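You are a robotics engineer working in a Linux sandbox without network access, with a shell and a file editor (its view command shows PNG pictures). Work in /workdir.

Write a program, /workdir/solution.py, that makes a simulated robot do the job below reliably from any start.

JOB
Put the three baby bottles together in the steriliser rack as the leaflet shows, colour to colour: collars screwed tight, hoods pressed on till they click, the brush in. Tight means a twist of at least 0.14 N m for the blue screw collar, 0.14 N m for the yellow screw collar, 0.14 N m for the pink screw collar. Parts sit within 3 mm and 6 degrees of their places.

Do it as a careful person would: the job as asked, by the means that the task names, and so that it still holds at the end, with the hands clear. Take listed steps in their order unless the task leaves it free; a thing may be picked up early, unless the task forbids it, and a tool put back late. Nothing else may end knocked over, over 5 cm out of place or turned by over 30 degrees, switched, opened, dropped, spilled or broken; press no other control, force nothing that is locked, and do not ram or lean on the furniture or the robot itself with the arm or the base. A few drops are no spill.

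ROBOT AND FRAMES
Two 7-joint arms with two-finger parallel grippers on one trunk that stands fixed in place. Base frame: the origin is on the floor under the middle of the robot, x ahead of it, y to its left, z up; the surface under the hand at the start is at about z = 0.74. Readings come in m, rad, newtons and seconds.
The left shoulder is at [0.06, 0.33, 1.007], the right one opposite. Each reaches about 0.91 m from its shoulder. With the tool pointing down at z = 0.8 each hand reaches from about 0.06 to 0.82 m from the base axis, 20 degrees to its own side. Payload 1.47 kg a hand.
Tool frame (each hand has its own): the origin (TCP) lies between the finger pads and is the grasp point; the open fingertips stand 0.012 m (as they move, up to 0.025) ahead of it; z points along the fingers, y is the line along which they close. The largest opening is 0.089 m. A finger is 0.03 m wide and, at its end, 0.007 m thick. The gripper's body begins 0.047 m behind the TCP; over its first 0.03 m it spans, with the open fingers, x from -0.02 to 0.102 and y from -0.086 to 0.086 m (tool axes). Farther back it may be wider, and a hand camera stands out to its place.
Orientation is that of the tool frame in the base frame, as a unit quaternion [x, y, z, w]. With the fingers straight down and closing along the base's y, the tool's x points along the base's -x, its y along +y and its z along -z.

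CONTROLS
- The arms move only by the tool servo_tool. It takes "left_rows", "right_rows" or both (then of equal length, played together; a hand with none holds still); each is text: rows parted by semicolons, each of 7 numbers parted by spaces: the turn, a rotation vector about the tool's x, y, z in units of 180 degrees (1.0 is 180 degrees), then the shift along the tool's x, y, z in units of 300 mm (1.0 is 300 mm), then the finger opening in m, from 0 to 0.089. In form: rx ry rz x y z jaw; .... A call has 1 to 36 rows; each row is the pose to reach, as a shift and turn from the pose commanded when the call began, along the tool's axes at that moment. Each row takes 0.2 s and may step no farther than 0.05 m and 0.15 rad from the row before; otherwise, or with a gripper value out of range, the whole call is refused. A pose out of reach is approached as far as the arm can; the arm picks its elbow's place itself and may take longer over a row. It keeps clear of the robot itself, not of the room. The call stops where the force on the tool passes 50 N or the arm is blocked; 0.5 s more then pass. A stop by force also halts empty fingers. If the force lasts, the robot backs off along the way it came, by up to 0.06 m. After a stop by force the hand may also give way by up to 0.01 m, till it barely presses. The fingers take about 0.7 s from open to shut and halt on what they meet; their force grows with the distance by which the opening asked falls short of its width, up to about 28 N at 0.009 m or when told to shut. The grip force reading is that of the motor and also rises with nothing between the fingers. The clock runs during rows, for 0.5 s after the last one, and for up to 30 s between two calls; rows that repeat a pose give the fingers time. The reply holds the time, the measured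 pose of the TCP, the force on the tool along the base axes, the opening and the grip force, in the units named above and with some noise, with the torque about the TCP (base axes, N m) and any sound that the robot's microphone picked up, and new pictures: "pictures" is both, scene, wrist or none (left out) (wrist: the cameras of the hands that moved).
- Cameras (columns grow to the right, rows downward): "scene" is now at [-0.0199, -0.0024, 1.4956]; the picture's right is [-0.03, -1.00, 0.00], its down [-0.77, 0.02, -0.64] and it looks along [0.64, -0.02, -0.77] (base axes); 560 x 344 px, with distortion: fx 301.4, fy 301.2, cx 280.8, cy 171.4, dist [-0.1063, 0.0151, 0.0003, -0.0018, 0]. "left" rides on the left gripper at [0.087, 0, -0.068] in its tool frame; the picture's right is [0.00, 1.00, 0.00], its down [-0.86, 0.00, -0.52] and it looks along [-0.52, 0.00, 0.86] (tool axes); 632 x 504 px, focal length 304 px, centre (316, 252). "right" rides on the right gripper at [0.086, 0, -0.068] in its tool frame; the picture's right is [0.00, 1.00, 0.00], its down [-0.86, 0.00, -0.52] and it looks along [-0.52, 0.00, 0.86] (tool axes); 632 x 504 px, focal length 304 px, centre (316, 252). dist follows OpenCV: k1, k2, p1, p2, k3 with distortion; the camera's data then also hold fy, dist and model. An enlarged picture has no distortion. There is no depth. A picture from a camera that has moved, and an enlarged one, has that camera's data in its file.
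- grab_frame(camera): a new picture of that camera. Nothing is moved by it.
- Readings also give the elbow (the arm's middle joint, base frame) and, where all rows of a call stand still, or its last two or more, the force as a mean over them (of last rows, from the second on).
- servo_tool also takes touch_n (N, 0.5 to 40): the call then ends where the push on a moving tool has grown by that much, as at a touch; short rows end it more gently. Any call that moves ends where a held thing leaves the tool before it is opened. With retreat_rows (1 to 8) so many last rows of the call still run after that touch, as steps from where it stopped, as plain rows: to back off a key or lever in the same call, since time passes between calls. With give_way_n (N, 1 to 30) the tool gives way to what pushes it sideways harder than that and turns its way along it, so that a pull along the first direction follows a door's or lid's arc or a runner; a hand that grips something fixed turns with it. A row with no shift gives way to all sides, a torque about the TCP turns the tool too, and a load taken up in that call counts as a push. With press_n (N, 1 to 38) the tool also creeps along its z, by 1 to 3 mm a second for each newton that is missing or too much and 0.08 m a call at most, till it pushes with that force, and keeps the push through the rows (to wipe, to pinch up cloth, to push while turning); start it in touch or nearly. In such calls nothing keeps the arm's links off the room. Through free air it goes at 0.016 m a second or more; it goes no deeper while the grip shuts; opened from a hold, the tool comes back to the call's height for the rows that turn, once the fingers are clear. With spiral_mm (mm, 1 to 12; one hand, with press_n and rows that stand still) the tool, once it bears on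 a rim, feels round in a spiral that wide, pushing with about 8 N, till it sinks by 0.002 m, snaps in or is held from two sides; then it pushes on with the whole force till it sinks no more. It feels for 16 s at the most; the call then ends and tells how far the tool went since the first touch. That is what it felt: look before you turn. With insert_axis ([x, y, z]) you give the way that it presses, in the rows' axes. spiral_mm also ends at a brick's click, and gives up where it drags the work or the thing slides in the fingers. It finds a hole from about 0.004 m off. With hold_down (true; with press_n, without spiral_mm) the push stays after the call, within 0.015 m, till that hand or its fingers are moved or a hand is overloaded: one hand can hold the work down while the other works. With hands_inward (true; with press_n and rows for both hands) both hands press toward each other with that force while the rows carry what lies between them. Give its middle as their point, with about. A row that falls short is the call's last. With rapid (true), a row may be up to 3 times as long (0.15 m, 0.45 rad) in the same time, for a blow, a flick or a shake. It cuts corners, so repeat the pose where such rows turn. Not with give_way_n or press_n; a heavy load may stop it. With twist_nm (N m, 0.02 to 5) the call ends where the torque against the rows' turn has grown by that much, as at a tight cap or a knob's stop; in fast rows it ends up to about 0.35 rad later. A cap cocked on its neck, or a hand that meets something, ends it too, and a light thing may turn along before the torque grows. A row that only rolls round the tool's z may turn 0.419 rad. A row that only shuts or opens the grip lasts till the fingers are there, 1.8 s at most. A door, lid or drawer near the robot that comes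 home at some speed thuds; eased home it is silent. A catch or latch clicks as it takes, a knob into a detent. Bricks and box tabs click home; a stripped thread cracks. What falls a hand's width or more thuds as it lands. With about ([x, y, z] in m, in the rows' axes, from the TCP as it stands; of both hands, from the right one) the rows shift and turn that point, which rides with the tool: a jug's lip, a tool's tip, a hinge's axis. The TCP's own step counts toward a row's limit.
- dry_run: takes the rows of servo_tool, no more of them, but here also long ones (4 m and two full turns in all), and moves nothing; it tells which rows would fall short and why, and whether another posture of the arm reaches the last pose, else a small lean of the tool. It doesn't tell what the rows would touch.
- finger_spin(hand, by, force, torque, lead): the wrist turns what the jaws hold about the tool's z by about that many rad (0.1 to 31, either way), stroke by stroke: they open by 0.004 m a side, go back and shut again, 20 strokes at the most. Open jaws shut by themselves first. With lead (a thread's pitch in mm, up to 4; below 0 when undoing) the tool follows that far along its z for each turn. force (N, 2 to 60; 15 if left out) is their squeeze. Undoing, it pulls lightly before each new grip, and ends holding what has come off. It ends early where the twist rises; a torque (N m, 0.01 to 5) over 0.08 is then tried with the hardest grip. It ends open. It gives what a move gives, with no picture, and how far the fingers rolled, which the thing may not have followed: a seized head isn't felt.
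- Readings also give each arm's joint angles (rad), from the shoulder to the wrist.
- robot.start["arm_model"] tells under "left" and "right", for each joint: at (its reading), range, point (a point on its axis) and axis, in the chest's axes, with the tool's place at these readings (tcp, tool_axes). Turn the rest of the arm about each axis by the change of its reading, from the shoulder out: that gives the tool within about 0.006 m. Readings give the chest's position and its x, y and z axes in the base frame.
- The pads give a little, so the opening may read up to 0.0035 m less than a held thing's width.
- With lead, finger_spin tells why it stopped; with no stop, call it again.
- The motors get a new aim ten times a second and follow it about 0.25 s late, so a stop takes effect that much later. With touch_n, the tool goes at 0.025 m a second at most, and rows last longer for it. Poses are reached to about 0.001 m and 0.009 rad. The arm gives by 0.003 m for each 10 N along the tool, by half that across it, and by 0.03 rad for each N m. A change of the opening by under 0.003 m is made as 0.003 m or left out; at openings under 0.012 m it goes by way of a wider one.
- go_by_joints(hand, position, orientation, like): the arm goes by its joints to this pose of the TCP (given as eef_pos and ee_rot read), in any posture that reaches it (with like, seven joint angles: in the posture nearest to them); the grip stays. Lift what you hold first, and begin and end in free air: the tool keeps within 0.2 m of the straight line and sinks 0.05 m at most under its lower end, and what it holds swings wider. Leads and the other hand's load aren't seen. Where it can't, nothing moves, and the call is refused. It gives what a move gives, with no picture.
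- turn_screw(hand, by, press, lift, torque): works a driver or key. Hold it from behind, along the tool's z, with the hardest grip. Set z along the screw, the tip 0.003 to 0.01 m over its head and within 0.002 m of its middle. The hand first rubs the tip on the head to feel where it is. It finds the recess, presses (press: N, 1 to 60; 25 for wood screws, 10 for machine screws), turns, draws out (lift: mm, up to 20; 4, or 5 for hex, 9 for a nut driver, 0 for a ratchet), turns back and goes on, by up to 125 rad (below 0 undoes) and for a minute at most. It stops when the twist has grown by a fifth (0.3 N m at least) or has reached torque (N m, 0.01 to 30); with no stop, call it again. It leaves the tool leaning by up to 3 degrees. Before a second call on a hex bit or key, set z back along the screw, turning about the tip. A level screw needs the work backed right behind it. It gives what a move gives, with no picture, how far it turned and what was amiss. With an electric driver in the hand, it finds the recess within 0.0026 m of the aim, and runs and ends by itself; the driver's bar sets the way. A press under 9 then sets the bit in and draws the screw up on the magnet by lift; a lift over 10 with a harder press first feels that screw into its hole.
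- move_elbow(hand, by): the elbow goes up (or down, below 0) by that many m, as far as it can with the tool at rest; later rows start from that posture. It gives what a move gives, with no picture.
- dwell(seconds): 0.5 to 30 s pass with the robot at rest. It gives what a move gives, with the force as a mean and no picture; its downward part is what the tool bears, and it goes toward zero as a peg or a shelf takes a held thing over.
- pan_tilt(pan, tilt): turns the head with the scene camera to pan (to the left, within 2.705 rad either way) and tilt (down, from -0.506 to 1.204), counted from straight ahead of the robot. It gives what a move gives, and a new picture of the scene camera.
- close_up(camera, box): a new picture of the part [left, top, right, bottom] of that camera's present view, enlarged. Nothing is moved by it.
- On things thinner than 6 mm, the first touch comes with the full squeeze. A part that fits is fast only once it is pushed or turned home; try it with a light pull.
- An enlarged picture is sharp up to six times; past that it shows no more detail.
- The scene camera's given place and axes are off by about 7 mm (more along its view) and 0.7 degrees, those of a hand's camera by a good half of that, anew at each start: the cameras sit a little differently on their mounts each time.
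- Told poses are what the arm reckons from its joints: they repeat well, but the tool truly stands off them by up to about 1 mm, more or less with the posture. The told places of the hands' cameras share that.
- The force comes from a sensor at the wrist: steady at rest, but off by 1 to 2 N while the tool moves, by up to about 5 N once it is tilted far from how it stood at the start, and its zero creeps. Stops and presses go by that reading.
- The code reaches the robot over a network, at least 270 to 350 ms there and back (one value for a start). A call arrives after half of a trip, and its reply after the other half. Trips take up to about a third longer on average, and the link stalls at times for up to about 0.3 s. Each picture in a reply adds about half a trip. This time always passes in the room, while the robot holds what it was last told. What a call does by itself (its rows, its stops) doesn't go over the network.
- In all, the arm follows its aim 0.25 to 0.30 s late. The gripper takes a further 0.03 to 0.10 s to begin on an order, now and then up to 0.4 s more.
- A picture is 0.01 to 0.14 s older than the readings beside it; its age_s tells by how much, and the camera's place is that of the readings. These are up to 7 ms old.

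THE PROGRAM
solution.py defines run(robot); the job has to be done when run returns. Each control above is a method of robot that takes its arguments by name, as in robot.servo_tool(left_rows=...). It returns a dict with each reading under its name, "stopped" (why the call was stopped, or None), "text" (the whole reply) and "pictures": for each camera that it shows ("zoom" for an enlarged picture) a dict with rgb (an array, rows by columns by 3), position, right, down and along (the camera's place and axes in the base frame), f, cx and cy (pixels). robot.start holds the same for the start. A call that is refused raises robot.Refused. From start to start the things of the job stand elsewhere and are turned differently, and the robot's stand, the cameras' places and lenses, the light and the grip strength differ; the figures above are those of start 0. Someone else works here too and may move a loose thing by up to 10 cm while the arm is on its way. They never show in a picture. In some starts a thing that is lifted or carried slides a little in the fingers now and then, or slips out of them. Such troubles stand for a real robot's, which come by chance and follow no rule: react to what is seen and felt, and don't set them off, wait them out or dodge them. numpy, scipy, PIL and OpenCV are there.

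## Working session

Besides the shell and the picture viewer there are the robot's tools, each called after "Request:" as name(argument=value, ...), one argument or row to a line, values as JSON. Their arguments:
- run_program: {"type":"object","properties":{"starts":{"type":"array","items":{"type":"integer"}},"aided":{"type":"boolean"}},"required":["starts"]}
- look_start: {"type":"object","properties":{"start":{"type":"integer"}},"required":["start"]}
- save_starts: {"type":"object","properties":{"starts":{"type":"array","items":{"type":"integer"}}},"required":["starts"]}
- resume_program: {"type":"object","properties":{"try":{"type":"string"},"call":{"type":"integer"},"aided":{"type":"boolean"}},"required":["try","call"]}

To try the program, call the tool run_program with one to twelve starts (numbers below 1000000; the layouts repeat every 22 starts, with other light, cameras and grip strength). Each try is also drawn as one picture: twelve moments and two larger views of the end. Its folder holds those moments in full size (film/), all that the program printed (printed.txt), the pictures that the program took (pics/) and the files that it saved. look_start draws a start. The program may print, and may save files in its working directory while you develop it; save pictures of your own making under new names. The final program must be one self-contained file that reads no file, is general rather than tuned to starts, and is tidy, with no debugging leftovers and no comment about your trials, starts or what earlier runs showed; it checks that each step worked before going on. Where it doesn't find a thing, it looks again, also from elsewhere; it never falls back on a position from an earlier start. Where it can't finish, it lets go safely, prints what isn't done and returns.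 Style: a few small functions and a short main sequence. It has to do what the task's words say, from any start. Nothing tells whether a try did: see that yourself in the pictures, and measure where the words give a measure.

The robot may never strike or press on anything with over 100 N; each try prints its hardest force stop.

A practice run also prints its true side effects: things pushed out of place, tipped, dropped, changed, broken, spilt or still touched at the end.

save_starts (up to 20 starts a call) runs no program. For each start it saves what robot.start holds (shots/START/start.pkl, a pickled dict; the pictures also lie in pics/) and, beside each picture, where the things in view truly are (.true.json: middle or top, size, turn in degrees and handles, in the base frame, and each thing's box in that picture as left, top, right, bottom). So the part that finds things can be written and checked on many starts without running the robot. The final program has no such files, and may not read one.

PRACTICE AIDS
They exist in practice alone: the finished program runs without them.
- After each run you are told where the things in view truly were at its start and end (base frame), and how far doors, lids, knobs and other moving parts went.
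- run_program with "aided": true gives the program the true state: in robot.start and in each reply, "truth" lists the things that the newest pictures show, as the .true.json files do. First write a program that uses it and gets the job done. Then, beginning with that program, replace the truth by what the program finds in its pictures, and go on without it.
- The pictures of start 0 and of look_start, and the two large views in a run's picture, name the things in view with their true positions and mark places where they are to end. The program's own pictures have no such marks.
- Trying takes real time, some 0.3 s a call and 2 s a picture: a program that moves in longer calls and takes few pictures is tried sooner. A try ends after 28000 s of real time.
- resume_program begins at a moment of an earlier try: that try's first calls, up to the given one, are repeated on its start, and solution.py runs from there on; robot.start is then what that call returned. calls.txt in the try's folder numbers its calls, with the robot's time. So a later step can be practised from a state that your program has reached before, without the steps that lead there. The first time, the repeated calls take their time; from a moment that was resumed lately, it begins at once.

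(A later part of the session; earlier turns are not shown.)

```bash
cd /workdir; cat src/b_see.py
```

```text
# ---------------------------------------------------------------- seeing

def sample(image, pixels):
    u = (pixels - .5).astype(np.float32)
    return cv2.remap(image, u[..., 0], u[..., 1], cv2.INTER_LINEAR, borderMode=cv2.BORDER_CONSTANT)


def peak(gain, offsets):
    """Where the gain peaks along each line, to a fraction of a pixel."""
    near = np.abs(offsets - offsets[gain.argmax(1), None]) < 1.6
    weight = np.maximum(gain - gain.max(1, keepdims=True) / 2, 0) * near + 1e-9
    return (weight * offsets).sum(1) / weight.sum(1)


def white_balance(rgb):
    """Gains that turn the commonest light colour, the table's, to grey."""
    pixels = rgb[::4, ::4].reshape(-1, 3) + 1.
    pixels = pixels[(pixels.min(1) > 70) & (pixels.max(1) < 250)]
    tints, tint = np.log(pixels[:, ::2] / pixels[:, 1:2]), np.array([.03, -.06])
    for radius in (.25, .12, .06, .04):
        near = np.abs(tints - tint).max(1) < radius
        tint = np.median(tints[near], 0) if near.any() else tint
    return np.exp(-np.array([tint[0], 0, tint[1]], np.float32))


def find_mount(picture, width):
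    """The camera's true place on the gripper, from the outline of the open fingers in its picture."""
    def pixel(points, error):
        q = (points - CAMERA[:3, 3] - error[:3]) @ CAMERA[:3, :3] @ turn(error[3:])
        return q[..., :2] / q[..., 2:] * picture['f'] + [picture['cx'], picture['cy']]

    points = np.linspace(FINGER_EDGES[:, :3], FINGER_EDGES[:, 3:], 12).reshape(-1, 3) + Y * width / 2
    along = points + np.tile(FINGER_EDGES[:, 3:] - FINGER_EDGES[:, :3], (12, 1)) * .01
    inside = 0 * points + [.003, width / 2 + .005, -.006]
    points, along, inside = (np.vstack([a, a * [1, -1, 1]]) for a in (points, along, inside))
    error, grey = np.zeros(6), picture['rgb'].max(2).astype(np.float32)
    u = pixel(points, error)
    n = (pixel(along, error) - u)[:, ::-1] * [1, -1]
    n *= (np.sign(((u - pixel(inside, error)) * n).sum(1)) / norm(n, axis=1))[:, None]
    shifts = np.array(list(itertools.product(np.linspace(-.011, .011, 23), repeat=3)))
    dark, u = cv2.GaussianBlur(np.clip(grey, 35, 75), (0, 0), 2), pixel(points - shifts[:, None], error)
    error[:3] = shifts[(sample(dark, u + 3 * n) - sample(dark, u - 3 * n)).mean(1).argmax()]
    for reach in (6, 4, 4):
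        u, offsets = pixel(points, error), np.arange(-reach, reach + .01, .25)
        lines = sample(grey, u[:, None] + n[:, None] * offsets[:, None])
        rise = np.maximum(lines[:, 6:] - lines[:, :-6], 0) * (lines[:, :-6] < 70)
        edge, found = u + n * peak(rise, offsets[3:-3])[:, None], rise.max(1) > 15
        error = least_squares(lambda e: np.r_[((pixel(points, e) - edge) * n).sum(1) * found / .4, e / .004],
                              error, loss='soft_l1', x_scale=.001).x
    return frame(CAMERA[:3, :3] @ turn(error[3:]), CAMERA[:3, 3] + error[:3]) @ LENS


OCTAGON = np.array([X, Y, (X + Y) / 2 ** .5, (X - Y) / 2 ** .5, UP]).T


def hidden(eye, points, boxes):
    """Which of the lines from the eye to the points pass through one of the boxes."""
    cuts = (boxes - eye) / (points - eye + 1e-12)[:, None, None]
    enter, leave = cuts.min(2).max(2), cuts.max(2).min(2)
    return ((enter < leave) & (leave > 0) & (enter < .98)).any(1)


class View:
    """A picture of a hand camera with its colour masks. Its things and screens (pose, boxes) hide what lies behind."""

    def __init__(self, picture, tcp, width, mount, gains):
        axes = np.array([picture['right'], picture['down'], picture['along']]).T
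        self.tool = frame(Rotation.from_matrix(axes @ CAMERA[:3, :3].T).as_matrix(), tcp)
        self.axes, self.eye = (self.tool @ mount)[:3, :3], (self.tool @ mount)[:3, 3]
        self.focal, self.centre = picture['f'], np.array([picture['cx'], picture['cy']])
        self.size = np.array(picture['rgb'].shape[1::-1])
        self.things, self.screens = [], [(self.tool, gripper_boxes(width)[:-2])]
        self.rgb = cv2.GaussianBlur(picture['rgb'].astype(np.float32), (0, 0), .7) * gains / 255
        hue, saturation, value = cv2.split(cv2.cvtColor(self.rgb, cv2.COLOR_RGB2HSV))
        hue, saturation = (hue + 60) % 360 - 60, saturation * (saturation * value > .05)
        self.masks = {colour: ((hue > low) & (hue <= high) & (saturation > least)) * np.uint8(255)
                      for colour, (low, high, least) in HUES.items()}
        self.open = np.full(hue.shape, 255, np.uint8)
        for box in self.screens[0][1]:
            hull = cv2.convexHull(self.pixel(carry(self.tool, corners([box]))).astype(np.int32))
            cv2.fillConvexPoly(self.open, hull, 0)

    def pixel(self, points):
        q = (points - self.eye) @ self.axes
        return q[..., :2] / np.maximum(q[..., 2:], .008) * self.focal + self.centre

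    def shows(self, points, part=None):
        """Which of the points, those of the part, lie in the picture and before every screen and every other thing."""
        u = self.pixel(points)
        shown = ((u > 5) & (u < self.size - 5)).all(1)
        for pose, boxes in self.screens:
            shown &= ~hidden(carry(inv(pose), self.eye), carry(inv(pose), points), boxes)
        for thing in self.things:
            if norm((thing.middle - part.middle)[:2]) > .02 or not part.middle[2] < thing.top < part.top + .01:
                prism = np.array([[[*[-thing.shape.radius] * 4, 0], [*[thing.shape.radius] * 4, thing.shape.height]]])
                shown &= ~hidden(*(carry(inv(thing.pose), p) @ OCTAGON for p in (self.eye, points)), prism)
        return shown


def outline(part, view):
    """The outline of the part's coloured surface in a view: points, outward normals and lengths in pixels."""
    shape, mesh = part.shape, carry(part.pose, part.shape.mesh)
    u = view.pixel(mesh)
    low, high = (np.clip(c, 0, view.size).astype(int) for c in (u.min((0, 1)) - 4, u.max((0, 1)) + 5))
    facing = ((carry(inv(part.pose), view.eye) - shape.faces) * shape.normals).sum(-1) > 0
    front = facing & shape.coloured[:, None]
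    if (high - low).min() < 6 or not front.any() or part.end_on(view.eye):
        return np.zeros((0, 3)), np.zeros((0, 2)), np.zeros(0)
    drawn, a = np.zeros((high - low)[::-1], np.uint8), ((u - low - .5) * 16).astype(np.int32)
    b = np.roll(a, -1, 1)
    for faces, shade in (front, 255), (facing & shape.white[:, None], 128):
        for quad in np.stack([a[:-1], b[:-1], b[1:], a[1:]], 2)[faces]:
            cv2.fillConvexPoly(drawn, quad, shade, cv2.LINE_8, 4)
    rims, flanks = np.diff(front, axis=0, prepend=False, append=False), front != np.roll(front, 1, 1)
    starts, ends = np.vstack([mesh[rims], mesh[:-1][flanks]]), np.vstack([np.roll(mesh, -1, 1)[rims], mesh[1:][flanks]])
    points, n = (starts + ends) / 2, (view.pixel(ends) - view.pixel(starts))[:, ::-1] * [1, -1]
    length = norm(n, axis=1) + 1e-9
    n /= length[:, None]
    side = sample(drawn, view.pixel(points)[:, None] - low + n[:, None] * [[-1.8], [1.8]]) @ [1., -1.]
    keep = (np.abs(side) > 180) & (length > .3) & view.shows(points, part)
    return points[keep], n[keep] * np.sign(side[keep, None]), length[keep]


Edges = namedtuple('Edges', 'view points normals length miss found scale')


def edges(parts, views, reach):
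    """For each part and view, how far outside the outline the colour's edge lies (miss), searched within reach."""
    for part, view in itertools.product(parts, views):
        points, n, length = outline(part, view)
        if len(points):
            scale = view.focal / ((points.mean(0) - view.eye) @ view.axes[:, 2])
            span = np.clip(reach * scale, 3, 40)
            offsets = np.arange(-span - 2, span + 2.01, .5)
            lines = view.pixel(points)[:, None] + n[:, None] * offsets[:, None]
            mask, rgb, offsets = sample(view.masks[part.colour], lines) / 255, sample(view.rgb, lines), offsets[4:-4]
            gain = norm(rgb[:, 5:-3] - rgb[:, 3:-5], axis=2) * np.maximum(mask[:, :-8] - mask[:, 8:], 0)
            gain /= 1 + (offsets / span) ** 2
            yield Edges(view, points, n, length / scale, (peak(gain, offsets) + .28) / scale, gain.max(1) > .012, scale)


# How far a fit may be expected to shift along and turn about x, y and z, and the reaches of its rounds.
FREE, RESTING = (.01, .01, .01, .3, .3, .3), (.01, .01, .002, .2, .2, .2)
STANDING, SEATED = (.005, .005, .0001, .0002, .0002, .05), (.002, .002, .002, .02, .02, .02)
HELD, SLIPPED = (.001, .0002, .001, .003, .008, .003), (.004, .0003, .004, .005, .12, .005)
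STACKED = (.004, .004, .001, .0002, .0002, .03)
COARSE, FINE = (.012, .008, .005), (.005, .003, .002, .0015)
SURE, LIKELY = .4, .3  # the agreements from which a part counts as found anew, and as seen where it was expected


def fit(parts, views, doubt, reaches=FINE, about=None):
    """The motion that takes the parts' outlines onto the edges of their colours; doubt counts in the frame about."""
    about = frame(p=np.mean([part.middle for part in parts], 0)) if about is None else about
    prior, total, motion, axes = np.diag(1 / np.square(doubt)), np.zeros(6), np.eye(4), about[:3, :3].T
    for reach in reaches:
        pivot, rows = carry(motion, about[:3, 3]), [np.zeros((0, 9))]
        for e in edges([part.at(motion @ part.pose) for part in parts], views, reach):
            steps = np.stack([a + 0 * e.points for a in axes] + [np.cross(a, e.points - pivot) for a in axes])
            slopes = ((e.view.pixel(e.points + steps * 1e-4) - e.view.pixel(e.points)) * e.normals).sum(-1) / 1e-4
            noise = np.full(len(e.miss), max(.0003, .5 / e.scale))
            rows.append(np.c_[slopes.T / e.scale, e.miss, e.length * e.found / .004, noise])
        rows, step = np.vstack(rows), np.zeros(6)
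        slopes, (miss, weight, noise) = rows[:, :6], rows[:, 6:].T
        for share in (1, .5, .25):
            w = weight / noise ** 2 / (1 + ((miss - slopes @ step) / np.maximum(noise, reach * share)) ** 2) ** 2
            step = np.linalg.solve(slopes.T * w @ slopes + prior, slopes.T * w @ miss - prior @ total)
        total += step
        motion = frame(turn(step[3:] @ axes), pivot + step[:3] @ axes) @ moved(motion, -pivot)
    return motion


def fitted(part, views, *how):
    return part.at(fit([part], views, *how) @ part.pose)


def agreement(parts, views, default=0.):
    """The share of the outlines in sight that lies on edges of their colours; default if next to nothing is in sight."""
    hit, seen = .02 * default, .02
    for e in edges(parts, views, .002):
        seen += e.length.sum()
        hit += (e.length * e.found / (1 + (e.miss / max(1 / e.scale, .0007)) ** 4)).sum()
    return hit / seen


def track(parts, views, doubt, about=None):
    """The agreement and the motion of the better of a narrow and a wide fit."""
    motions = [fit(parts, views, doubt, reaches, about) for reaches in (FINE, COARSE + FINE)]
    scores = [agreement([part.at(motion @ part.pose) for part in parts], views) for motion in motions]
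    return max(scores), motions[np.argmax(scores)]


def votes(views, colour, points):
    """For each point of a grid, the share of the views open to it that show the colour there."""
    hits, seen = 0., 0.
    for view in views:
        u = view.pixel(points)
        hits, seen = hits + sample(view.masks[colour] & view.open, u) / 255, seen + sample(view.open, u) / 255
    return hits / (seen + .5)


def level_grid(z):
    x, y = np.meshgrid(np.arange(.2, 1.05, .004), np.arange(-.7, .8, .004), indexing='ij')
    return np.stack([x, y, z + 0 * x], -1).astype(np.float32)


def spots(views, colour):
    """Places near the table where most views show the colour, the clearest first."""
    share = np.max([votes(views, colour, level_grid(z)) for z in np.arange(TABLE + .008, TABLE + .06, .008)], 0)
    share = cv2.GaussianBlur((share ** 3).astype(np.float32), (0, 0), 4.5)
    tops = (share > .02) & (share == cv2.dilate(share, np.ones((7, 7), np.uint8)))
    return level_grid(0)[tops][np.argsort(-share[tops])]
```

```bash
cd /workdir; cat src/c_find.py
```

```text
# ---------------------------------------------------------------- finding

def rings(rack):
    return [Part('ring', colour, rack @ frame(p=Y * offset)) for colour, offset in SLOTS.items()]


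def kinds_of(colour):
    return [kind for kind in RESTS if OWN_COLOURS.get(kind, colour if colour in SLOTS else None) == colour]


def best(pairs, count=None):
    return sorted(pairs, key=lambda pair: -pair[0])[:count]


def same(a, b):
    return a.kind == b.kind and norm(a.middle - b.middle) < .012


def overlap(a, b):
    """Whether two guesses explain the same patch of colour."""
    a, b = (carry(part.pose, part.shape.faces[part.shape.coloured, ::4].reshape(-1, 3)) for part in (a, b))
    return (norm(a[:, None] - b, axis=2).min(1) < .008).mean() > .2


def nearest(views, point, count=4):
    """The views that see the point from closest by."""
    return sorted((v for v in views if v.shows(point[None])[0]), key=lambda v: norm(v.eye - point))[:count]


def find_board(views):
    """The pose of the green board's top, its y along the long side, or None."""
    grid = level_grid(BOARD_TOP)
    green = cv2.morphologyEx((votes(views, 'green', grid) > .5).astype(np.uint8), cv2.MORPH_OPEN, np.ones((3, 3)))
    if green.sum() < 5000:
        return None
    patch = max(cv2.findContours(green, cv2.RETR_EXTERNAL, cv2.CHAIN_APPROX_NONE)[0], key=cv2.contourArea)[:, 0]
    middle, size, angle = cv2.minAreaRect(grid[patch[:, 1], patch[:, 0], :2] * 1000)
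    if np.abs(np.sort(size) / 1000 - BOARD * 2).max() < .03:
        return stance([*np.divide(middle, 1000), BOARD_TOP], 0, np.radians((angle + 45) % 90 - 45))


def find_leaflet(views, board):
    """Points on the leaflet, which leans behind the board; the three bottles drawn on it mark its middle."""
    slope = board @ stance([.176, 0, TABLE - BOARD_TOP], np.radians(30))
    y, z = np.meshgrid(np.arange(-.15, .2, .002), np.arange(.025, .11, .002))
    drawn = np.prod([votes(views, colour, carry(slope, np.stack([0 * y, y + offset / 3, z], -1))).mean(0) + .02
                     for colour, offset in SLOTS.items()], 0)
    middle = y[0, drawn >= drawn.max() * .9]
    y, z = np.meshgrid(np.arange(middle.min() - .215, middle.max() + .225, .012), np.arange(0, .32, .012))
    return carry(slope, np.stack([0 * y, y, z], -1)).reshape(-1, 3)


def find_rack(views, found, last):
    """The pose of the foot of the rack's middle ring, its y toward the blue one, or None."""
    poses = [stance((a + b) / 2 + UP * RACK_TOP, 0, np.arctan2(*(b - a)[1::-1]) - np.pi / 2)
             for a, b in itertools.product(found['pink'], found['blue']) if abs(norm(b - a) - 2 * SLOTS['blue']) < .04]
    poses = [fit(rings(pose), views, STANDING, COARSE + FINE) @ pose for pose in poses + [last] if pose is not None]
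    for score, pose in best([(agreement(rings(pose), views), pose) for pose in poses], 1):
        if score > .25:
            return stance([*pose[:2, 3], RACK_TOP], 0, rotvec(pose)[2])


class Scene:
    """What is known of the table: the fixed things, the rack, the parts in their seats and the loose ones."""

    def __init__(self):
        self.board = self.rack = self.leaflet = None
        self.done, self.loose = set(), []

    def seat(self, kind, slot):
        """The part in its place in the rack."""
        place = [0, SLOTS[slot], SEATS[kind]] if slot in SLOTS else SOCKET
        sunk = THREAD if kind == 'collar' and ('screwing', slot) in self.done else 0
        return Part(kind, OWN_COLOURS.get(kind, slot), self.rack @ frame(p=place - UP * sunk))

    def stack(self, slot):
        """The ring or the socket, and the parts in it from the bottom up."""
        base = [ring for ring in rings(self.rack) if ring.colour == slot] or [Part('socket', None, self.rack @ frame(p=SOCKET))]
        return base + [self.seat(kind, slot) for kind in SEATS if (kind, slot) in self.done]

    def landmarks(self):
        """The rings and the topmost parts in them."""
        return rings(self.rack) + [part for slot in SLOTS for part in self.stack(slot)[1:][-1:]]

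    def move_rack(self, motion):
        pose = motion @ self.rack
        self.rack = stance([*pose[:2, 3], RACK_TOP], 0, rotvec(pose)[2])

    def things(self, part=None):
        """Everything that stands on the table, apart from the part: what it is stacked with, and the rest."""
        pegs = [Part('peg', None, self.board @ frame(p=place)) for place in PEGS]
        own = [thing for slot in (*SLOTS, 'socket') for thing in self.stack(slot)]
        rest = [thing for thing in self.loose + pegs]
        if part is None:
            return [], own + rest
        near = [norm((thing.middle - part.middle)[:2]) < .02 for thing in own]
        rest += [thing for thing, is_near in zip(own, near) if not is_near]
        own = [thing for thing, is_near in zip(own, near) if is_near]
        return [[thing for thing in group if not same(thing, part)] for group in (own, rest)]

    def ground(self, points, margin=0.):
        """The height of the table, the board or the rack's plate under each point."""
        on_board = (np.abs(carry(inv(self.board), points)[..., :2]) < BOARD + margin).all(-1)
        on_rack = (np.abs(carry(inv(self.rack), points)[..., :2] - [.022, 0]) < PLATE + margin).all(-1)
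        return np.where(on_rack, RACK_TOP, np.where(on_board, BOARD_TOP, TABLE))

    def gap(self, part, margin=0.):
        points = part.points
        return (points[:, 2] - self.ground(points, margin)).min()

    def score(self, part, views):
        """How well the part agrees with the views, and with resting on the ground."""
        astray = max(self.gap(part, .004), -self.gap(part, -.004)) - .002
        return agreement([part], views) - np.clip(30 * astray, 0, .2) + .12 * part.flat

    def explain(self, kind, colour, spot, views, flat):
        """The score and the pose of the best guess at a part over the spot: one that stands flat, or one that lies."""
        tried = []
        for tilt, aside, height in (rest for rest in RESTS[kind] if flat == (rest[0] % 180 == 0)):
            for heading in np.arange(0, 360, 30 if not flat else 60 if aside else 360):
                part = Part(kind, colour, stance(spot, *np.radians([tilt, heading])) @ frame(p=[aside, 0, -height]))
                part = part.at(moved(part.pose, -UP * self.gap(part, -.004)))
                part = fitted(part, views[:3], STANDING if flat else RESTING, COARSE)
                tried.append((self.score(part, views), part))
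        tried = [fitted(part, views, STANDING if flat else FREE, COARSE[-1:] + FINE) for _, part in best(tried, 3)]
        return best([(self.score(part, views), part) for part in tried], 1)

    def candidates(self, colour, spot, views):
        views, found = nearest(views, spot + UP * (BOARD_TOP + .02)), []
        for flat in (True, False):
            if not any(score > .82 for score, _ in found):
                found += [pair for kind in kinds_of(colour) for pair in self.explain(kind, colour, spot, views, flat)]
        return found

    def may_hold_part(self, spot):
        """Whether the spot lies on the table, off the leaflet and outside the rack's rings."""
        return (abs(carry(inv(self.board), spot)[1]) < .585 and norm((self.leaflet - spot)[:, :2], axis=1).min() > .012
                and all(norm((ring.pose[:3, 3] - spot)[:2]) > .03 for ring in rings(self.rack)))

    def wanted(self, part):
        """How many parts like this one have yet to be seated."""
        return sum(job[0] == part.kind and job not in self.done and self.seat(*job).colour == part.colour for job in JOBS)

    def find_parts(self, views, found):
        """Finds the loose parts anew; those that still lie as they did need no search."""
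        pairs = []
        for part in self.loose:
            near = nearest(views, part.middle)
            part = fitted(part, near, STANDING if part.flat else FREE)
            pairs.append((self.score(part, near), part))
        kept = [part for score, part in pairs if score > .65]
        for colour, places in found.items():
            for spot in filter(self.may_hold_part, places):
                if all(norm((part.points - spot)[:, :2], axis=1).min() > .015 for part in kept if part.colour == colour):
                    pairs += self.candidates(colour, spot, views)
        self.loose = []
        for score, part in best(pairs):
            alike = [other for other in self.loose if other.colour == part.colour]
            room = sum(other.kind == part.kind for other in alike) < self.wanted(part)
            if score > SURE and room and not any(overlap(part, other) for other in alike):
                self.loose.append(part)

    def check_stacks(self, views):
        """Takes back the steps whose parts are no longer on top of their stacks."""
        for slot in (*SLOTS, 'socket'):
            for part in self.stack(slot)[:0:-1]:
                near = nearest(views, part.middle)
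                if agreement([fitted(part, near, SEATED)], near, 1) > .2:
                    break
                self.done -= {job for job in JOBS[JOBS.index((part.kind, slot)):] if job[1] == slot}

    def update(self, views):
        """Takes in a survey of the table; tells whether the board and the rack were found."""
        if self.board is None:
            self.board = find_board(views)
        found = {colour: spots(views, colour) for colour in HUES if colour != 'green'}
        rack = find_rack(views, found, self.rack)
        if self.board is None or rack is None:
            return False
        self.rack, self.leaflet = rack, find_leaflet(views, self.board)
        self.check_stacks(views)
        self.find_parts(views, found)
        return True
```

```bash
cd /workdir; cat src/d_arms.py src/e_plan.py
```

```text
# ---------------------------------------------------------------- the arms

class Trouble(Exception):
    """A step did not go as planned."""


class Arm:
    """The kinematics of one arm, for many postures at once."""

    def __init__(self, start, name):
        model, chest = start['arm_model'][name], frame(np.transpose(start['chest axes']), start['chest position'])
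        self.zero, self.limits = np.array(model['at']), np.transpose(model['range'])
        self.pivots, axes = carry(chest, model['point']), model['axis'] @ chest[:3, :3].T
        self.axes = axes / norm(axes, axis=1, keepdims=True)
        self.tool = chest @ frame(Rotation.from_matrix(np.transpose(model['tool_axes'])).as_matrix(), model['tcp'])
        self.shoulder, self.side = self.pivots[0], np.sign(self.pivots[0, 1])

    def forward(self, joints):
        """The tool's poses, and a point on each joint's axis with its direction."""
        T, pivots, axes = np.tile(np.eye(4), (len(joints), 1, 1)), [], []
        for pivot, axis, angle in zip(self.pivots, self.axes, (joints - self.zero).T):
            pivots.append(T[:, :3, :3] @ pivot + T[:, :3, 3])
            axes.append(T[:, :3, :3] @ axis)
            T[:, :3, :3] = T[:, :3, :3] @ turn(axis * angle[:, None])
            T[:, :3, 3] = pivots[-1] - T[:, :3, :3] @ pivot
        return T @ self.tool, np.stack(pivots, 1), np.stack(axes, 1)

    def approach(self, goals, wrist):
        """Postures with the elbow up, sought from this bend of the wrist, and whether each reaches its goal."""
        way = goals[:, :3, 3] - .25 * goals[:, :3, 2] - self.shoulder
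        joints, free = np.tile([0, .3, 0, 2, 0, wrist, 0], (len(goals), 1)), np.ones((len(goals), 7), bool)
        joints[:, 0] = np.arctan2(way[:, 1], way[:, 0]) * self.axes[0, 2]
        for left in range(18, 0, -1):
            tools, pivots, axes = self.forward(joints)
            error = np.c_[4 * (goals - tools)[:, :3, 3], rotvec(goals[:, :3, :3] @ tools[:, :3, :3].transpose(0, 2, 1))]
            slopes = np.dstack([4 * np.cross(axes, tools[:, None, :3, 3] - pivots), axes]) * free[..., None]
            pull = -joints * np.eye(7)[2] * .3 * (left > 8)
            weights = np.linalg.solve(slopes.transpose(0, 2, 1) @ slopes + .003 * np.eye(6),
                                      (error - (slopes * pull[..., None]).sum(1))[..., None])
            step = pull + (slopes @ weights)[..., 0]
            joints = joints + step / np.maximum(1, 2 * np.abs(step).max(1, keepdims=True))
            joints[:, 6] = (joints[:, 6] + np.pi) % (2 * np.pi) - np.pi
            within = np.clip(joints[:, :6], self.limits[0, :6] + .13, self.limits[1, :6] - .13)
            free[:, :6] &= (within == joints[:, :6]) | (left > 8)
            joints[:, :6] = within
        return joints, (norm(error, axis=1) < .008) & (np.abs(joints[:, 4::2]) < 2.4).all(1) & (joints[:, 3] > .62)

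    def solve(self, goals):
        """The easiest posture for each goal and its strain, which is infinite where the goal is out of reach."""
        joints, reached = (np.stack(pair) for pair in zip(self.approach(goals, 1.2), self.approach(goals, -1.2)))
        strain = joints ** 2 @ [0, 0, .3, 0, .08, 0, .08] + 2 * np.maximum(1 - joints[..., 3], 0) + .2 * (joints[..., 5] < 0)
        strain[~reached] = np.inf
        return joints[strain.argmin(0), np.arange(len(goals))], strain.min(0)

    def links(self, joints):
        """Balls (x, y, z, radius) that cover the arm from the shoulder to the wrist."""
        tools, pivots, axes = self.forward(joints)
        shoulder, elbow, wrist, flange = (pivots[:, i, None] for i in (1, 3, 5, 6))
        forearm = axes[:, 4, None] * (axes[:, 4, None] * (elbow - wrist)).sum(-1, keepdims=True)
        centres = np.hstack([shoulder + (elbow - shoulder) * [[.33], [.67], [1]], wrist + forearm * [[.8], [.6], [.4], [.2]],
                             wrist + axes[:, 5, None] * [[-.035], [.035]],
                             flange - tools[:, None, :3, 2] * [[.04], [.085]]])
        return np.dstack([centres, 0 * centres[..., 0] + [.08, .08, .11, .1, .08, .075, .06, .055, .055, .05, .055]])

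    def body(self, tool, joints, width):
        """Balls that cover the arm and its gripper."""
        return np.vstack([self.links(joints[None])[0], balls(carry(tool, wireframe(gripper_boxes(width), .01)), .002)])


def steps(start, goals, stride, swing):
    """Poses from start through the goals, no farther apart than stride and swing."""
    path = []
    for a, b in zip([start, *goals], goals):
        spin, shift = rotvec(inv(a) @ b), (b - a)[:3, 3]
        count = int(max(norm(shift) / stride, norm(spin) / swing)) + 1
        path += [moved(a @ frame(turn(spin * share)), shift * share) for share in np.arange(1, count + 1) / count]
    return path


def close(a, b, distance, angle):
    return norm((a - b)[:3, 3]) < distance and norm(rotvec(inv(a) @ b)) < angle


class Hand(Arm):
    """An arm with its gripper and camera.

    aim and jaw are the commanded pose and opening. held is the carried part in the tool frame, span its width where
    it is gripped, and origin the part as it lay before.
    """

    def __init__(self, rig, name):
        super().__init__(rig.state, name)
        self.rig, self.name, self.jaw, self.span, self.held, self.origin = rig, name, WIDE, 0, None, None
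        self.aim, self.rest = self.pose, pointing([.28, .38 * self.side, 1.06])
        picture = rig.state['pictures'][name]
        self.mount, self.gains = find_mount(picture, self.width), white_balance(picture['rgb'])

    def read(self, key):
        return np.array(self.rig.state[f'{self.name}_{key}'])

    pose = property(lambda self: frame(Rotation.from_quat(self.read('ee_rot')).as_matrix(), self.read('eef_pos')))
    joints = property(lambda self: self.read('joint angles'))
    width = property(lambda self: float(self.read('grip_width')))
    other = property(lambda self: self.rig.hands[self is self.rig.hands[0]])

    def boxes(self):
        """The gripper and what it carries, as boxes in the tool frame."""
        load = [[self.held.points.min(0), self.held.points.max(0)]] if self.held else []
        return np.array([*gripper_boxes(max(self.width, self.jaw)), *load])

    def posture(self, goal):
        return self.solve(goal[None])[0][0]

    def route(self, goal):
        """Poses on the straight line to the goal, turning the way that the joints allow."""
        ends = self.joints, self.posture(goal)
        path = self.forward(np.linspace(*ends, 21))[0]
        turned = 20 * norm(rotvec(inv(path[:-1]) @ path[1:]), axis=1).max()
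        count = int(max(turned / .135, norm((goal - self.aim)[:3, 3]) / .042)) + 2
        path = self.forward(np.linspace(*ends, count))[0]
        path[:, :3, 3] = np.linspace(self.aim[:3, 3], goal[:3, 3], count)
        path[0], path[-1] = self.aim, goal
        return path

    def move(self, *goals, **options):
        return self.rig.play({self: goals}, **options)

    def grip(self, jaw):
        self.jaw = jaw
        self.move(self.aim)

    def swing(self, goal):
        """Goes to the goal by the joints, in the planned posture."""
        try:
            self.rig.call('go_by_joints', hand=self.name, position=goal[:3, 3].tolist(), like=self.posture(goal).tolist(),
                          orientation=Rotation.from_matrix(goal[:3, :3]).as_quat().tolist())
        except self.rig.robot.Refused:
            raise Trouble(f'the {self.name} arm finds no way') from None
        self.aim = self.pose

    def view(self):
        """The picture that came with the last move."""
        return View(self.rig.state['pictures'][self.name], self.read('eef_pos'), self.width, self.mount, self.gains)


class Rig:
    """The robot with its two hands, its latest readings and the number of snaps that it has heard."""

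    def __init__(self, robot):
        self.robot, self.state, self.snaps = robot, robot.start, 0
        self.hands = Hand(self, 'left'), Hand(self, 'right')

    def call(self, control, **arguments):
        self.state = getattr(self.robot, control)(**arguments)
        self.snaps += 'snap' in self.state['text'].partition('heard')[2]

    def play(self, goals, look=False, wait=0, stride=.048, swing=.148, **limits):
        """Takes each hand through its goals. Tells whether one of the limits stopped it; any other stop is a trouble."""
        paths = {hand: steps(hand.aim, poses, stride, swing) for hand, poses in goals.items()}
        count = max(map(len, paths.values())) + wait + look
        paths = {hand: np.array(path + path[-1:] * (count - len(path))) for hand, path in paths.items()}
        while count:
            turned = np.max([norm(rotvec(inv(hand.aim) @ path), axis=1) for hand, path in paths.items()], 0)
            n = min(36, count, *np.flatnonzero(turned > 3))
            rows = {f'{hand.name}_rows': ';'.join(' '.join(f'{v:.6f}' for v in [*rotvec(T) / np.pi, *T[:3, 3] / .3, hand.jaw])
                                                  for T in inv(hand.aim) @ path[:n]) for hand, path in paths.items()}
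            self.call('servo_tool', pictures='wrist' if look and n == count else 'none', **rows, **limits)
            stopped = self.state['stopped']
            for hand, path in paths.items():
                hand.aim = path[n - 1] if not stopped and close(hand.pose, path[n - 1], .0012, .015) else hand.pose
            if stopped and (not limits or 'left the tool' in stopped):
                raise Trouble(stopped)
            if stopped or any(not close(hand.aim, path[n - 1], .03, .3) for hand, path in paths.items()):
                return bool(stopped)
            paths, count = {hand: path[n:] for hand, path in paths.items()}, count - n
        return False
# ---------------------------------------------------------------- planning

# Where each kind can be gripped, in mm: the width there, the height on its axis, how far the fingertips pass that
# point and how far a slanted finger keeps toward the top; then a cost for the less secure places.
HOLDS = {'brush': [(22, 92, 14, 0, 0), (16, 55, 10, 0, .3)],
         'bottle': [(55, 72, 15, 0, 0), (40, 105, 7, 0, .8), (55, 25, 12, 0, .3)],
         'vent': [(40, 60.5, 4.5, 0, 0), (40, 60.5, 4.5, 11, .2), (40, 60.5, 4.5, -11, .2), (17, 72.5, 5, 11, .5)],
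         'teat': [(29, 14, 5, 11, 0), (11, 37, 5, 0, 1)],
         'collar': [(52, 13, 9, 0, 0), (52, 16, 6, 0, .3)],
         'hood': [(49, 15, 10, 0, 0), (49, 19, 6, 0, .3)]}
STEADYING, TURNING, PRESSING = [(55, height, 12, 0, 0) for height in (58, 68)], [(52, 13, 9, 0, 0)], [(0, 43, 0, 0, 0)]
# The last stretch over which a part is twisted as it goes into its seat.
TWISTS = {'brush': .022, 'bottle': .033, 'collar': .018, 'hood': .013}
GAP, TILT, SPINS, SLANTS = .005, 1.85, np.arange(24) * np.pi / 12, np.r_[0:181:15, 97]
Grasp = namedtuple('Grasp', 'pose width cost')
Way = namedtuple('Way', 'cost hand grasp tool joints')


def clearance(tools, boxes, obstacles):
    """For each tool pose, the distance from the boxes to the nearest of the balls, up to 3 cm."""
    least = np.full(len(tools), .03)
    obstacles = obstacles[norm(obstacles[:, :3] - tools[:, :3, 3].mean(0), axis=1) < .45 + np.ptp(tools[:, :3, 3], axis=0).sum() / 2]
    local, reach = (obstacles[:, :3] - tools[:, None, :3, 3]) @ tools[:, :3, :3], obstacles[:, 3:] + .03
    i, j = np.nonzero(((local > boxes[:, 0].min(0) - reach) & (local < boxes[:, 1].max(0) + reach)).all(2))
    out = np.maximum(boxes[:, 0] - local[i, j, None], local[i, j, None] - boxes[:, 1])
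    np.minimum.at(least, i, (norm(np.maximum(out, 0), axis=2) + np.minimum(out.max(2), 0)).min(1) - obstacles[j, 3])
    return least


def sweep(width, gap):
    """The space that the gripper needs to come up to a part and close on it."""
    return gripper_boxes(width, gap) - [[0, 0, .08], [0, 0, 0]]


def hover(tool):
    return moved(backed(tool, .08), UP * .04)


def cloud(parts):
    return balls(np.vstack([np.zeros((0, 3))] + [part.points for part in parts]), 0)


def grasps(part, holds=None, slants=SLANTS):
    """The tool poses in the part's frame that close on it at the holds, slanted from its axis by so many degrees."""
    found, own = [], cloud([part.at(np.eye(4))])
    for (*lengths, cost), slant, flip in itertools.product(holds or HOLDS[part.kind], slants, (0, np.pi)):
        width, height, depth, aside = np.divide(lengths, 1000)
        pose = pointing(UP * height, 0, slant) @ frame(p=[aside * np.sin(np.radians(slant)), 0, depth - fingertip(width)])
        if (slant % 180 or not flip) and clearance(spun(pose, flip)[None], sweep(width, 0), own)[0] > -.0015:
            blind = norm((spun(pose, flip) @ CAMERA)[:2, 3]) < .06
            found.append(Grasp(spun(pose, flip), width, cost + .4 * blind))
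    return found


def surroundings(scene, things):
    """Balls that stand for the things, the leaflet, the edges of the board and the rack, and the robot's trunk."""
    rims = [carry(pose, wireframe([np.array([[*-half, -.001], [*half, 0]])], .012))
            for pose, half in ((scene.board, BOARD), (scene.rack @ frame(p=X * .022), PLATE))]
    return np.vstack([cloud(things), balls(np.vstack(rims), 0), balls(scene.leaflet, .008),
                      balls(np.linspace(UP * .7, UP * 1.6, 15), .06)])


def room(scene, tools, boxes, obstacles):
    """The clearance of the boxes at each tool pose from the obstacles, the ground and the wall."""
    points = corners(boxes) @ tools[:, :3, :3].transpose(0, 2, 1) + tools[:, None, :3, 3]
    least = np.minimum(points[..., 2] - scene.ground(points), WALL - carry(inv(scene.board), points)[..., 1]).min(1)
    if (least > 0).any():
        least[least > 0] = np.minimum(least[least > 0], clearance(tools[least > 0], boxes, obstacles))
    return least


def arm_is_clear(scene, hand, joints, obstacles):
    links = hand.links(joints)
    gaps = np.minimum(links[..., 2] - scene.ground(links[..., :3], .04), WALL - carry(inv(scene.board), links[..., :3])[..., 1])
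    for radius in np.unique(obstacles[:, 3]):
        gaps = np.minimum(gaps, KDTree(obstacles[obstacles[:, 3] == radius, :3]).query(links[..., :3], distance_upper_bound=.3)[0] - radius)
    return (gaps > links[..., 3]).all(1)


def ways(scene, hand, part, options, beside=None, twisting=False):
    """For each grasp and each spin about the part's axis, the way for the hand to hold the part where it is.

    Ways that are blocked or out of reach cost infinity. beside is the other arm's body, if that isn't at rest.
    """
    own, rest = scene.things(part)
    if beside is None:
        beside = hand.other.body(hand.other.rest, hand.other.posture(hand.other.rest), WIDE)
    obstacles, own = np.vstack([surroundings(scene, rest), beside]), cloud(own)
    pose = part.pose if np.sin(lean(part.pose)) < .1 else stance(part.pose[:3, 3], lean(part.pose), np.arctan2(*part.pose[1::-1, 2]))
    tools = np.array([spun(pose, spin) for spin in SPINS]) @ np.array([grasp.pose for grasp in options])[:, None]
    rooms = np.array([room(scene, row, sweep(grasp.width, GAP), obstacles)
                      - (clearance(row, sweep(grasp.width, GAP), own) < -.001) for grasp, row in zip(options, tools)])
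    if twisting:
        rooms = np.min([np.roll(rooms, shift, 1) for shift in (-1, 0, 1)], 0)
    tilts = np.pi - lean(tools)
    costs, joints, free = np.full(rooms.shape, np.inf), np.zeros((*rooms.shape, 7)), (rooms > .001) & (tilts < TILT)
    if free.any():
        joints[free], strain = hand.solve(tools[free])
        strain = np.maximum(strain, hand.solve(np.array([hover(tool) for tool in tools[free]]))[1])
        costs[free] = np.where(arm_is_clear(scene, hand, joints[free], obstacles), strain, np.inf)
    costs += tilts ** 2 + 2 * np.clip(1 - rooms / .012, 0, 1) ** 2 + [[grasp.cost] for grasp in options]
    costs += .08 * np.abs(joints - hand.joints).max(-1)
    return [[Way(cost, hand, grasp, *way) for cost, *way in zip(*row)] for grasp, *row in zip(options, costs, tools, joints)]


def cheapest(options):
    return min(options, key=lambda way: way.cost)


def plan_move(scene, hand, part, goal, options, beside=None):
    """The cheapest ways for the hand to take the part and to hold it at the goal with one and the same grasp."""
    takes = [cheapest(row) for row in ways(scene, hand, part, options, beside)]
    takes = [take for take in takes if take.cost < np.inf]
    if not takes:
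        return np.inf, None, None
    puts = map(cheapest, ways(scene, hand, goal, [take.grasp for take in takes], twisting=goal.kind in TWISTS))
    return min(((take.cost + put.cost, take, put) for take, put in zip(takes, puts)), key=lambda plan: plan[0])


def plan_handover(scene, rig, part, seat):
    """The way to take a part by its lower end, and the pose in the air where the other hand can take it over."""
    plans = []
    for giver, tilt, heading in itertools.product(rig.hands, (90, 60), (90, 120)):
        meeting = part.at(stance([.48, .06 * giver.side, 1.], np.radians(tilt), np.radians(-heading * giver.side)))
        cost, take, give = plan_move(scene, giver, part, meeting, grasps(part, slants=SLANTS[SLANTS >= 90]))
        if cost < np.inf:
            beside = giver.body(give.tool, give.joints, take.grasp.width)
            cost += plan_move(scene, giver.other, meeting, seat, grasps(part, slants=SLANTS[:5]), beside)[0]
        plans.append((cost, take, meeting))
    return min(plans, key=lambda plan: plan[0])


def plan_screwing(scene, rig, slot):
    """The way to steady the bottle, the way to grip its collar with the other hand, and the angle of a stroke."""
    bottle, collar, plans = scene.seat('bottle', slot), scene.seat('collar', slot), []
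    for holder in rig.hands:
        rows = ways(scene, holder, bottle, grasps(bottle, STEADYING, (56, 64, 72, 80)))
        for hold in (way for row in rows for way in sorted(row, key=lambda way: way.cost)[:2] if way.cost < np.inf):
            beside = holder.body(hold.tool, hold.joints, hold.grasp.width)
            turns = ways(scene, holder.other, collar, grasps(collar, TURNING, [0]), beside)[0]
            for start, count in itertools.product(range(len(SPINS)), (3, 4, 5, 6, 7)):
                cost = hold.cost + max(turns[start - i].cost for i in range(count + 1)) + 16 / count
                plans.append((cost, hold, turns[start], SPINS[count]))
    return min(plans, key=lambda plan: plan[0], default=(np.inf, None, None, 0))
```

```bash
cd /workdir; cat src/f_steps.py
```

```text
# ---------------------------------------------------------------- moving and looking

TOUCH, ALOFT = 6, 1.12  # the force that ends a guarded move, and the height at which an arm may swing freely
# Where the left and the right hand look from in a survey: x, y, z, yaw and pitch.
STATIONS = [((.55, .24, 1.03, -90, 0), (.55, -.14, 1.03, 90, 0)), ((.62, .45, 1., 0, 30), (.58, -.06, 1., 0, 30)),
            ((.6, .18, 1., 0, 30), (.63, -.34, 1., 0, 30)), ((.46, .36, 1., 0, 10), (.46, -.24, 1., 0, 10))]
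SHIFTS = np.array([[0, 0, 0], [-.04, .04, .03], [.02, -.05, .05], [-.08, 0, .08]])


def survey(scene, rig, attempt, views=()):
    """Looks the table over with both hands, from other places at each attempt."""
    views, shift = list(views), SHIFTS[attempt % len(SHIFTS)]
    for hand in rig.hands:
        hand.jaw = WIDE
    for station in STATIONS:
        rig.play({hand: hand.route(pointing(place[:3] + shift, *place[3:])) for hand, place in zip(rig.hands, station)}, look=True)
        views += [hand.view() for hand in rig.hands]
    if not scene.update(views):
        raise Trouble('the rack is not to be seen')


def raised(poses, level):
    poses = np.array(poses)
    poses[..., 2, 3] = np.maximum(poses[..., 2, 3], level)
    return poses


def travel(scene, hand, goal, look=False):
    """Takes the hand to the goal over all that stands between, high enough for any loose part wherever it may be."""
    if close(hand.aim, goal, .02, .2):
        return hand.move(goal, look=look)
    path, boxes, other = hand.route(goal), hand.boxes(), hand.other
    obstacles = np.vstack([surroundings(scene, scene.things()[1]), other.body(other.pose, other.joints, other.width)])
    level = max([RACK_TOP] + [part.top for part in scene.loose]) + .02 - (path[:, 2, :3] @ corners(boxes).T).min()
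    while level < ALOFT and room(scene, raised(path, level), boxes, obstacles).min() < .025:
        level += .015
    path = raised(path, level)
    hand.move(path[0], *path, path[-1], goal, look=look)
    if not close(hand.pose, goal, .004, .04) or np.abs(hand.joints - hand.posture(goal)).max() > 1.5:
        start, end = (frame(pose[:3, :3], [np.clip(pose[0, 3], .42, .56), pose[1, 3], ALOFT]) for pose in (hand.aim, goal))
        hand.move(raised(hand.aim, level), start)
        hand.swing(end)
        hand.move(path[-1], path[-1], goal, look=look)
        if not close(hand.pose, goal, .004, .04):
            raise Trouble(f'the {hand.name} hand falls short')


def park(scene, hand):
    if not close(hand.aim, hand.rest, .02, .2):
        travel(scene, hand, hand.rest)


def creep(hand, *goals, look=False):
    """Moves slowly where nothing should be touched."""
    if hand.move(*goals, look=look, touch_n=TOUCH):
        raise Trouble(f'something is in the way of the {hand.name} hand')


def view_of(scene, hand):
    """The hand's newest picture, with all that may hide something in it."""
    view = hand.view()
    view.things = [thing for thing in scene.things()[1] if norm((thing.middle - view.tool[:3, 3])[:2]) < .25]
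    view.screens.append((hand.other.pose, gripper_boxes(hand.other.width)))
    if hand.held:
        view.screens.append((view.tool @ hand.held.pose, hand.held.shape.slices))
    return view


def sight(parts, views, doubt):
    """The motion that takes the parts to where the views show them; the last view must not speak against it."""
    score, motion = track(parts, views, doubt)
    if min(score, agreement([part.at(motion @ part.pose) for part in parts], views[-1:], 1)) < LIKELY:
        raise Trouble(f'the {parts[0].name} is not where it was')
    return motion


def measure(hand, doubt=HELD):
    """Finds how the carried part sits in the fingers, which squash it if it is soft, and whether it has slipped."""
    view, squash = hand.view(), np.clip((hand.width + .001) / hand.span, .75, 1)
    part = hand.held.at(view.tool @ np.diag([1, squash, 1, 1]) @ hand.held.pose)
    (score, motion), slipped = (track([part], [view], each, view.tool) for each in (doubt, SLIPPED))
    if slipped[0] > score + .1:
        score, motion = slipped
    if score > max(LIKELY, agreement([part], [view])):
        hand.held = part.at(inv(view.tool) @ motion @ view.tool @ hand.held.pose)


# ---------------------------------------------------------------- taking and putting

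SHORT = {'vent': .012, 'teat': .017}  # how far over their seats these parts may stop; they drop in when let go
NUDGES = .0015 * np.array([0 * X, X, -X, Y, -Y])


def reach(scene, way, part, doubt):
    """Brings the fingers to the part, steering by two looks at it, and returns the part as it was seen."""
    hand, grasp, views = way.hand, inv(part.pose) @ way.tool, []
    hand.span, hand.jaw = way.grasp.width, way.grasp.width and way.grasp.width + 2 * GAP
    above, aside = hover(way.tool), way.tool[:3, 1] * .085
    aside *= np.sign(aside @ (hand.shoulder - above[:3, 3])) * part.end_on((above @ CAMERA)[:3, 3])
    travel(scene, hand, moved(above, aside), look=True)
    views.append(view_of(scene, hand))
    part = part.at(sight([part], views, doubt) @ part.pose)
    if aside.any():
        hand.move(hover(part.pose @ grasp))
    creep(hand, backed(part.pose @ grasp, .045), look=True)
    views.append(view_of(scene, hand))
    part = part.at(sight([part], views, doubt) @ part.pose)
    if hand.move(backed(part.pose @ grasp, .04), part.pose @ grasp, touch_n=TOUCH):
        if not close(hand.pose, part.pose @ grasp, .005, .1):
            raise Trouble(f'the fingers cannot get at the {part.name}')
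        hand.move(backed(hand.aim, .002))
    return part


def grab(scene, way, part, doubt):
    """Closes the fingers on the part and returns it in the tool frame."""
    hand, part = way.hand, reach(scene, way, part, doubt)
    hand.grip(0)
    if not .6 * hand.span < hand.width < hand.span + .004:
        raise Trouble(f'the fingers missed the {part.name}')
    return part.at(inv(hand.pose) @ part.pose)


def let_go(hand):
    """Opens the fingers and draws back, ending with a picture."""
    hand.grip(min(max(hand.span, hand.width) + 2 * GAP, WIDE))
    hand.held = None
    hand.move(backed(hand.aim, .02), backed(hand.aim, .05), hover(hand.aim), stride=.025, look=True)


def take(scene, way, part):
    hand = way.hand
    park(scene, hand.other)
    hand.held, hand.origin = grab(scene, way, part, STANDING if part.flat else RESTING), part
    scene.loose = [other for other in scene.loose if other is not part]
    hand.move(moved(hand.aim, UP * .05), stride=.02, look=True)
    measure(hand, HELD if part.flat else SLIPPED)


def holding(scene, hand, goal):
    """The best way to hold the carried part at the goal."""
    grasp = Grasp(inv(hand.held.pose), hand.span, 0)
    return cheapest(ways(scene, hand, goal, [grasp], twisting=goal.kind in TWISTS)[0])


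def hand_over(scene, giver, meeting, seat):
    """Passes the carried part to the other hand, which takes it by its upper end."""
    taker = giver.other
    travel(scene, giver, feasible(holding(scene, giver, meeting), meeting).tool, look=True)
    measure(giver)
    part, beside = giver.held.at(giver.pose @ giver.held.pose), giver.body(giver.pose, giver.joints, giver.span)
    way = feasible(plan_move(scene, taker, part, seat, grasps(part, slants=SLANTS[:5]), beside)[1], part)
    taker.held, taker.origin, giver.held = grab(scene, way, part, SEATED), giver.origin, None
    let_go(giver)
    park(scene, giver)
    taker.move(taker.aim, look=True)
    measure(taker, SLIPPED)


def aligned(tool, held, goal):
    """The tool pose nearest to this one that brings the carried part onto the goal's axis and foot."""
    axes = (tool @ held.pose)[:3, :3]
    return frame(turn(np.cross(axes[:, 2], goal[:3, 2])) @ axes, goal[:3, 3]) @ inv(held.pose)


def line_up(scene, hand, tool, seat, slot, rise):
    """Steers the carried part to just over the stack by two looks, and returns the tool pose for the seat."""
    travel(scene, hand, moved(backed(tool, .045), UP * (rise + .03)), look=True)
    views = []
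    for last in (False, True):
        measure(hand)
        views.append(view_of(scene, hand))
        scene.move_rack(sight(scene.landmarks(), views, STACKED))
        tool = aligned(tool, hand.held, scene.seat(seat.kind, slot).pose)
        creep(hand, moved(tool, UP * rise), look=not last)
    return tool


def sink(hand, tool, twist):
    """Lowers the carried part till it bears, twisting to and fro over the last stretch; tells how far short it stops."""
    goal, heights = tool @ hand.held.pose, np.arange(twist, -.0041, -.0015)
    swings = itertools.cycle(np.array([0, 1, 2, 1, 0, -1, -2, -1]) * (.135 if twist else 0))
    hand.move(*[moved(spun(goal, swing), UP * height) @ inv(hand.held.pose) for height, swing in zip(heights, swings)], touch_n=TOUCH)
    return (hand.pose - tool)[2, 3]


def put(scene, hand, kind, slot):
    """Sets the carried part into its seat and lets go."""
    seat = scene.seat(kind, slot)
    tool = feasible(holding(scene, hand, seat), seat).tool
    rise = max(part.top for part in scene.stack(slot)) - seat.pose[2, 3] + .01
    for nudge in NUDGES:
        tool = line_up(scene, hand, tool, seat, slot, rise)
        if sink(hand, moved(tool, nudge), TWISTS.get(kind, 0)) < SHORT.get(kind, .004):
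            scene.done.add((kind, slot))
            return let_go(hand)
        hand.move(moved(hand.aim, UP * (rise - (hand.aim - tool)[2, 3])), stride=.01)
    raise Trouble(f'the {seat.name} does not go in')


def inspect(scene, hand, kind, slot):
    """Checks that the part just let go of sits in its place; one that sits askew counts as loose again."""
    seat = scene.seat(kind, slot)
    score, motion = track([seat], [view_of(scene, hand)], SEATED)


def feasible(way, part):
    if way is None or way.cost == np.inf:
        raise Trouble(f'there is no way to handle the {part.name}')
    return way


# ---------------------------------------------------------------- the steps of the leaflet

TIGHT, MOST_TURNS = .24, 3.5  # the twist aimed at in N m, and more turns than a collar ever needs


def assemble(scene, rig, kind, slot):
    """Brings a loose part to its seat, from hand to hand if no one grasp will do."""
    seat, snaps = scene.seat(kind, slot), rig.snaps
    parts = [part for part in scene.loose if part.name == seat.name]
    if not parts:
        raise Trouble(f'no {seat.name} is to be seen')
    plans = [(*plan_move(scene, hand, part, seat, grasps(part))[:2], None, part) for part in parts for hand in rig.hands]
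    if min(plan[0] for plan in plans) == np.inf:
        plans = [(*plan_handover(scene, rig, part, seat), part) for part in parts]
    cost, way, meeting, part = min(plans, key=lambda plan: plan[0])
    hand = feasible(way if cost < np.inf else None, part).hand
    take(scene, way, part)
    if meeting:
        hand_over(scene, hand, meeting, seat)
        hand = hand.other
    put(scene, hand, kind, slot)
    if kind == 'hood' and rig.snaps > snaps:
        scene.done.add(('pressing', slot))
    inspect(scene, hand, kind, slot)


def threaded(tool, angle):
    """The pose of a tool that points down, once it has turned with a collar by the angle."""
    return moved(spun(tool, angle), -UP * PITCH * angle / (2 * np.pi))


def stroke(hand, angle):
    """Turns the gripped collar by the angle at most, in short steps once it resists; tells whether it is tight."""
    start, zero = hand.aim, hand.read('moment')[2]
    for _ in range(30):
        twist, left = hand.read('moment')[2] - zero, angle - rotvec(inv(start) @ hand.aim)[2]
        if twist > TIGHT or left < .03:
            break
        hand.move(threaded(hand.aim, .05 if twist > .08 else left), swing=.13, twist_nm=.08)
    return twist > TIGHT


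def screw(scene, rig, slot):
    """Tightens a collar stroke by stroke while the other hand steadies the bottle."""
    bottle, collar = scene.seat('bottle', slot), scene.seat('collar', slot)
    cost, hold, way, angle = plan_screwing(scene, rig, slot)
    hand = feasible(way if cost < np.inf else None, collar).hand
    park(scene, hand)
    grab(scene, hold, bottle, STACKED)
    grab(scene, way, collar, STACKED)
    start = hand.aim
    for turned in np.arange(angle, MOST_TURNS * 2 * np.pi, angle):
        if stroke(hand, angle):
            break
        hand.grip(hand.span + 2 * GAP)
        hand.move(moved(start, -UP * min(THREAD, PITCH * turned / (2 * np.pi))))
        hand.grip(0)
    else:
        raise Trouble(f'the {collar.name} does not get tight')
    scene.done.add(('screwing', slot))
    let_go(hand)
    inspect(scene, hand, 'collar', slot)
    park(scene, hand)
    let_go(hold.hand)


def press(scene, rig, slot):
    """Pushes a hood down with the shut fingers till it is heard to snap on."""
    hood, snaps = scene.seat('hood', slot), rig.snaps
    way = feasible(cheapest(way for hand in rig.hands for way in ways(scene, hand, hood, grasps(hood, PRESSING, [0]))[0]), hood)
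    park(scene, way.hand.other)
    reach(scene, way, hood, STACKED)
    for force in (24, 32):
        if rig.snaps == snaps:
            way.hand.move(way.hand.aim, wait=14, press_n=force)
    way.hand.move(moved(way.hand.aim, UP * .05), stride=.02)
    if rig.snaps == snaps:
        raise Trouble(f'the {hood.name} does not click')
    scene.done.add(('pressing', slot))


def set_down(scene, hand):
    """Puts the carried part back where it lay, or else on a free place before the board."""
    spots = [hand.held.at(stance([.36, y * hand.side, TABLE])) for y in (.1, .2, .3)]
    free = [spot for spot in spots if all(norm(spot.middle - part.middle) > .08 for part in scene.loose)]
    for goal in [hand.origin] + free:
        way = holding(scene, hand, goal)
        if way.cost < np.inf:
            travel(scene, hand, moved(way.tool, UP * .05))
            hand.move(moved(way.tool, -UP * .004), touch_n=TOUCH)
            scene.loose.append(goal)
            break
    let_go(hand)


def withdraw(scene, rig):
    """Frees both hands, the empty and the upper one first, and parks them."""
    for hand in sorted(rig.hands, key=lambda hand: (bool(hand.held), -hand.aim[2, 3])):
        if hand.held and hand.width > .004:
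            set_down(scene, hand)
        elif not close(hand.aim, hand.rest, .02, .2) and (hand.jaw == 0 or hand.aim[2, 3] < .98):
            let_go(hand)
        hand.held = None
        park(scene, hand)


def next_job(scene, failures):
    """The job to do now: of the leaflet's first unfinished step, the one that has failed least."""
    left = [job for job in JOBS if job not in scene.done]
    return min((job for job in left if job[0] == left[0][0]), key=failures.count, default=None)


def perform(scene, rig, kind, slot):
    if kind == 'screwing':
        screw(scene, rig, slot)
    elif kind == 'pressing':
        press(scene, rig, slot)
    else:
        assemble(scene, rig, kind, slot)


def run(robot):
    rig, scene, failures, known = Rig(robot), Scene(), [], False
    while (job := next_job(scene, failures)) and failures.count(job) < 5:
        try:
            if not known:
                survey(scene, rig, len(failures), [] if failures else [hand.view() for hand in rig.hands])
                known = True
            else:
                perform(scene, rig, *job)
        except Trouble as trouble:
            print(f'{job[0]} ({job[1]}): {trouble}')
            failures.append(job)
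            known = False
            if scene.rack is not None:
                withdraw(scene, rig)
    for hand in rig.hands:
        park(scene, hand)
    print('Not done:', ', '.join(f'{kind} ({slot})' for kind, slot in JOBS if (kind, slot) not in scene.done) or 'nothing')
```

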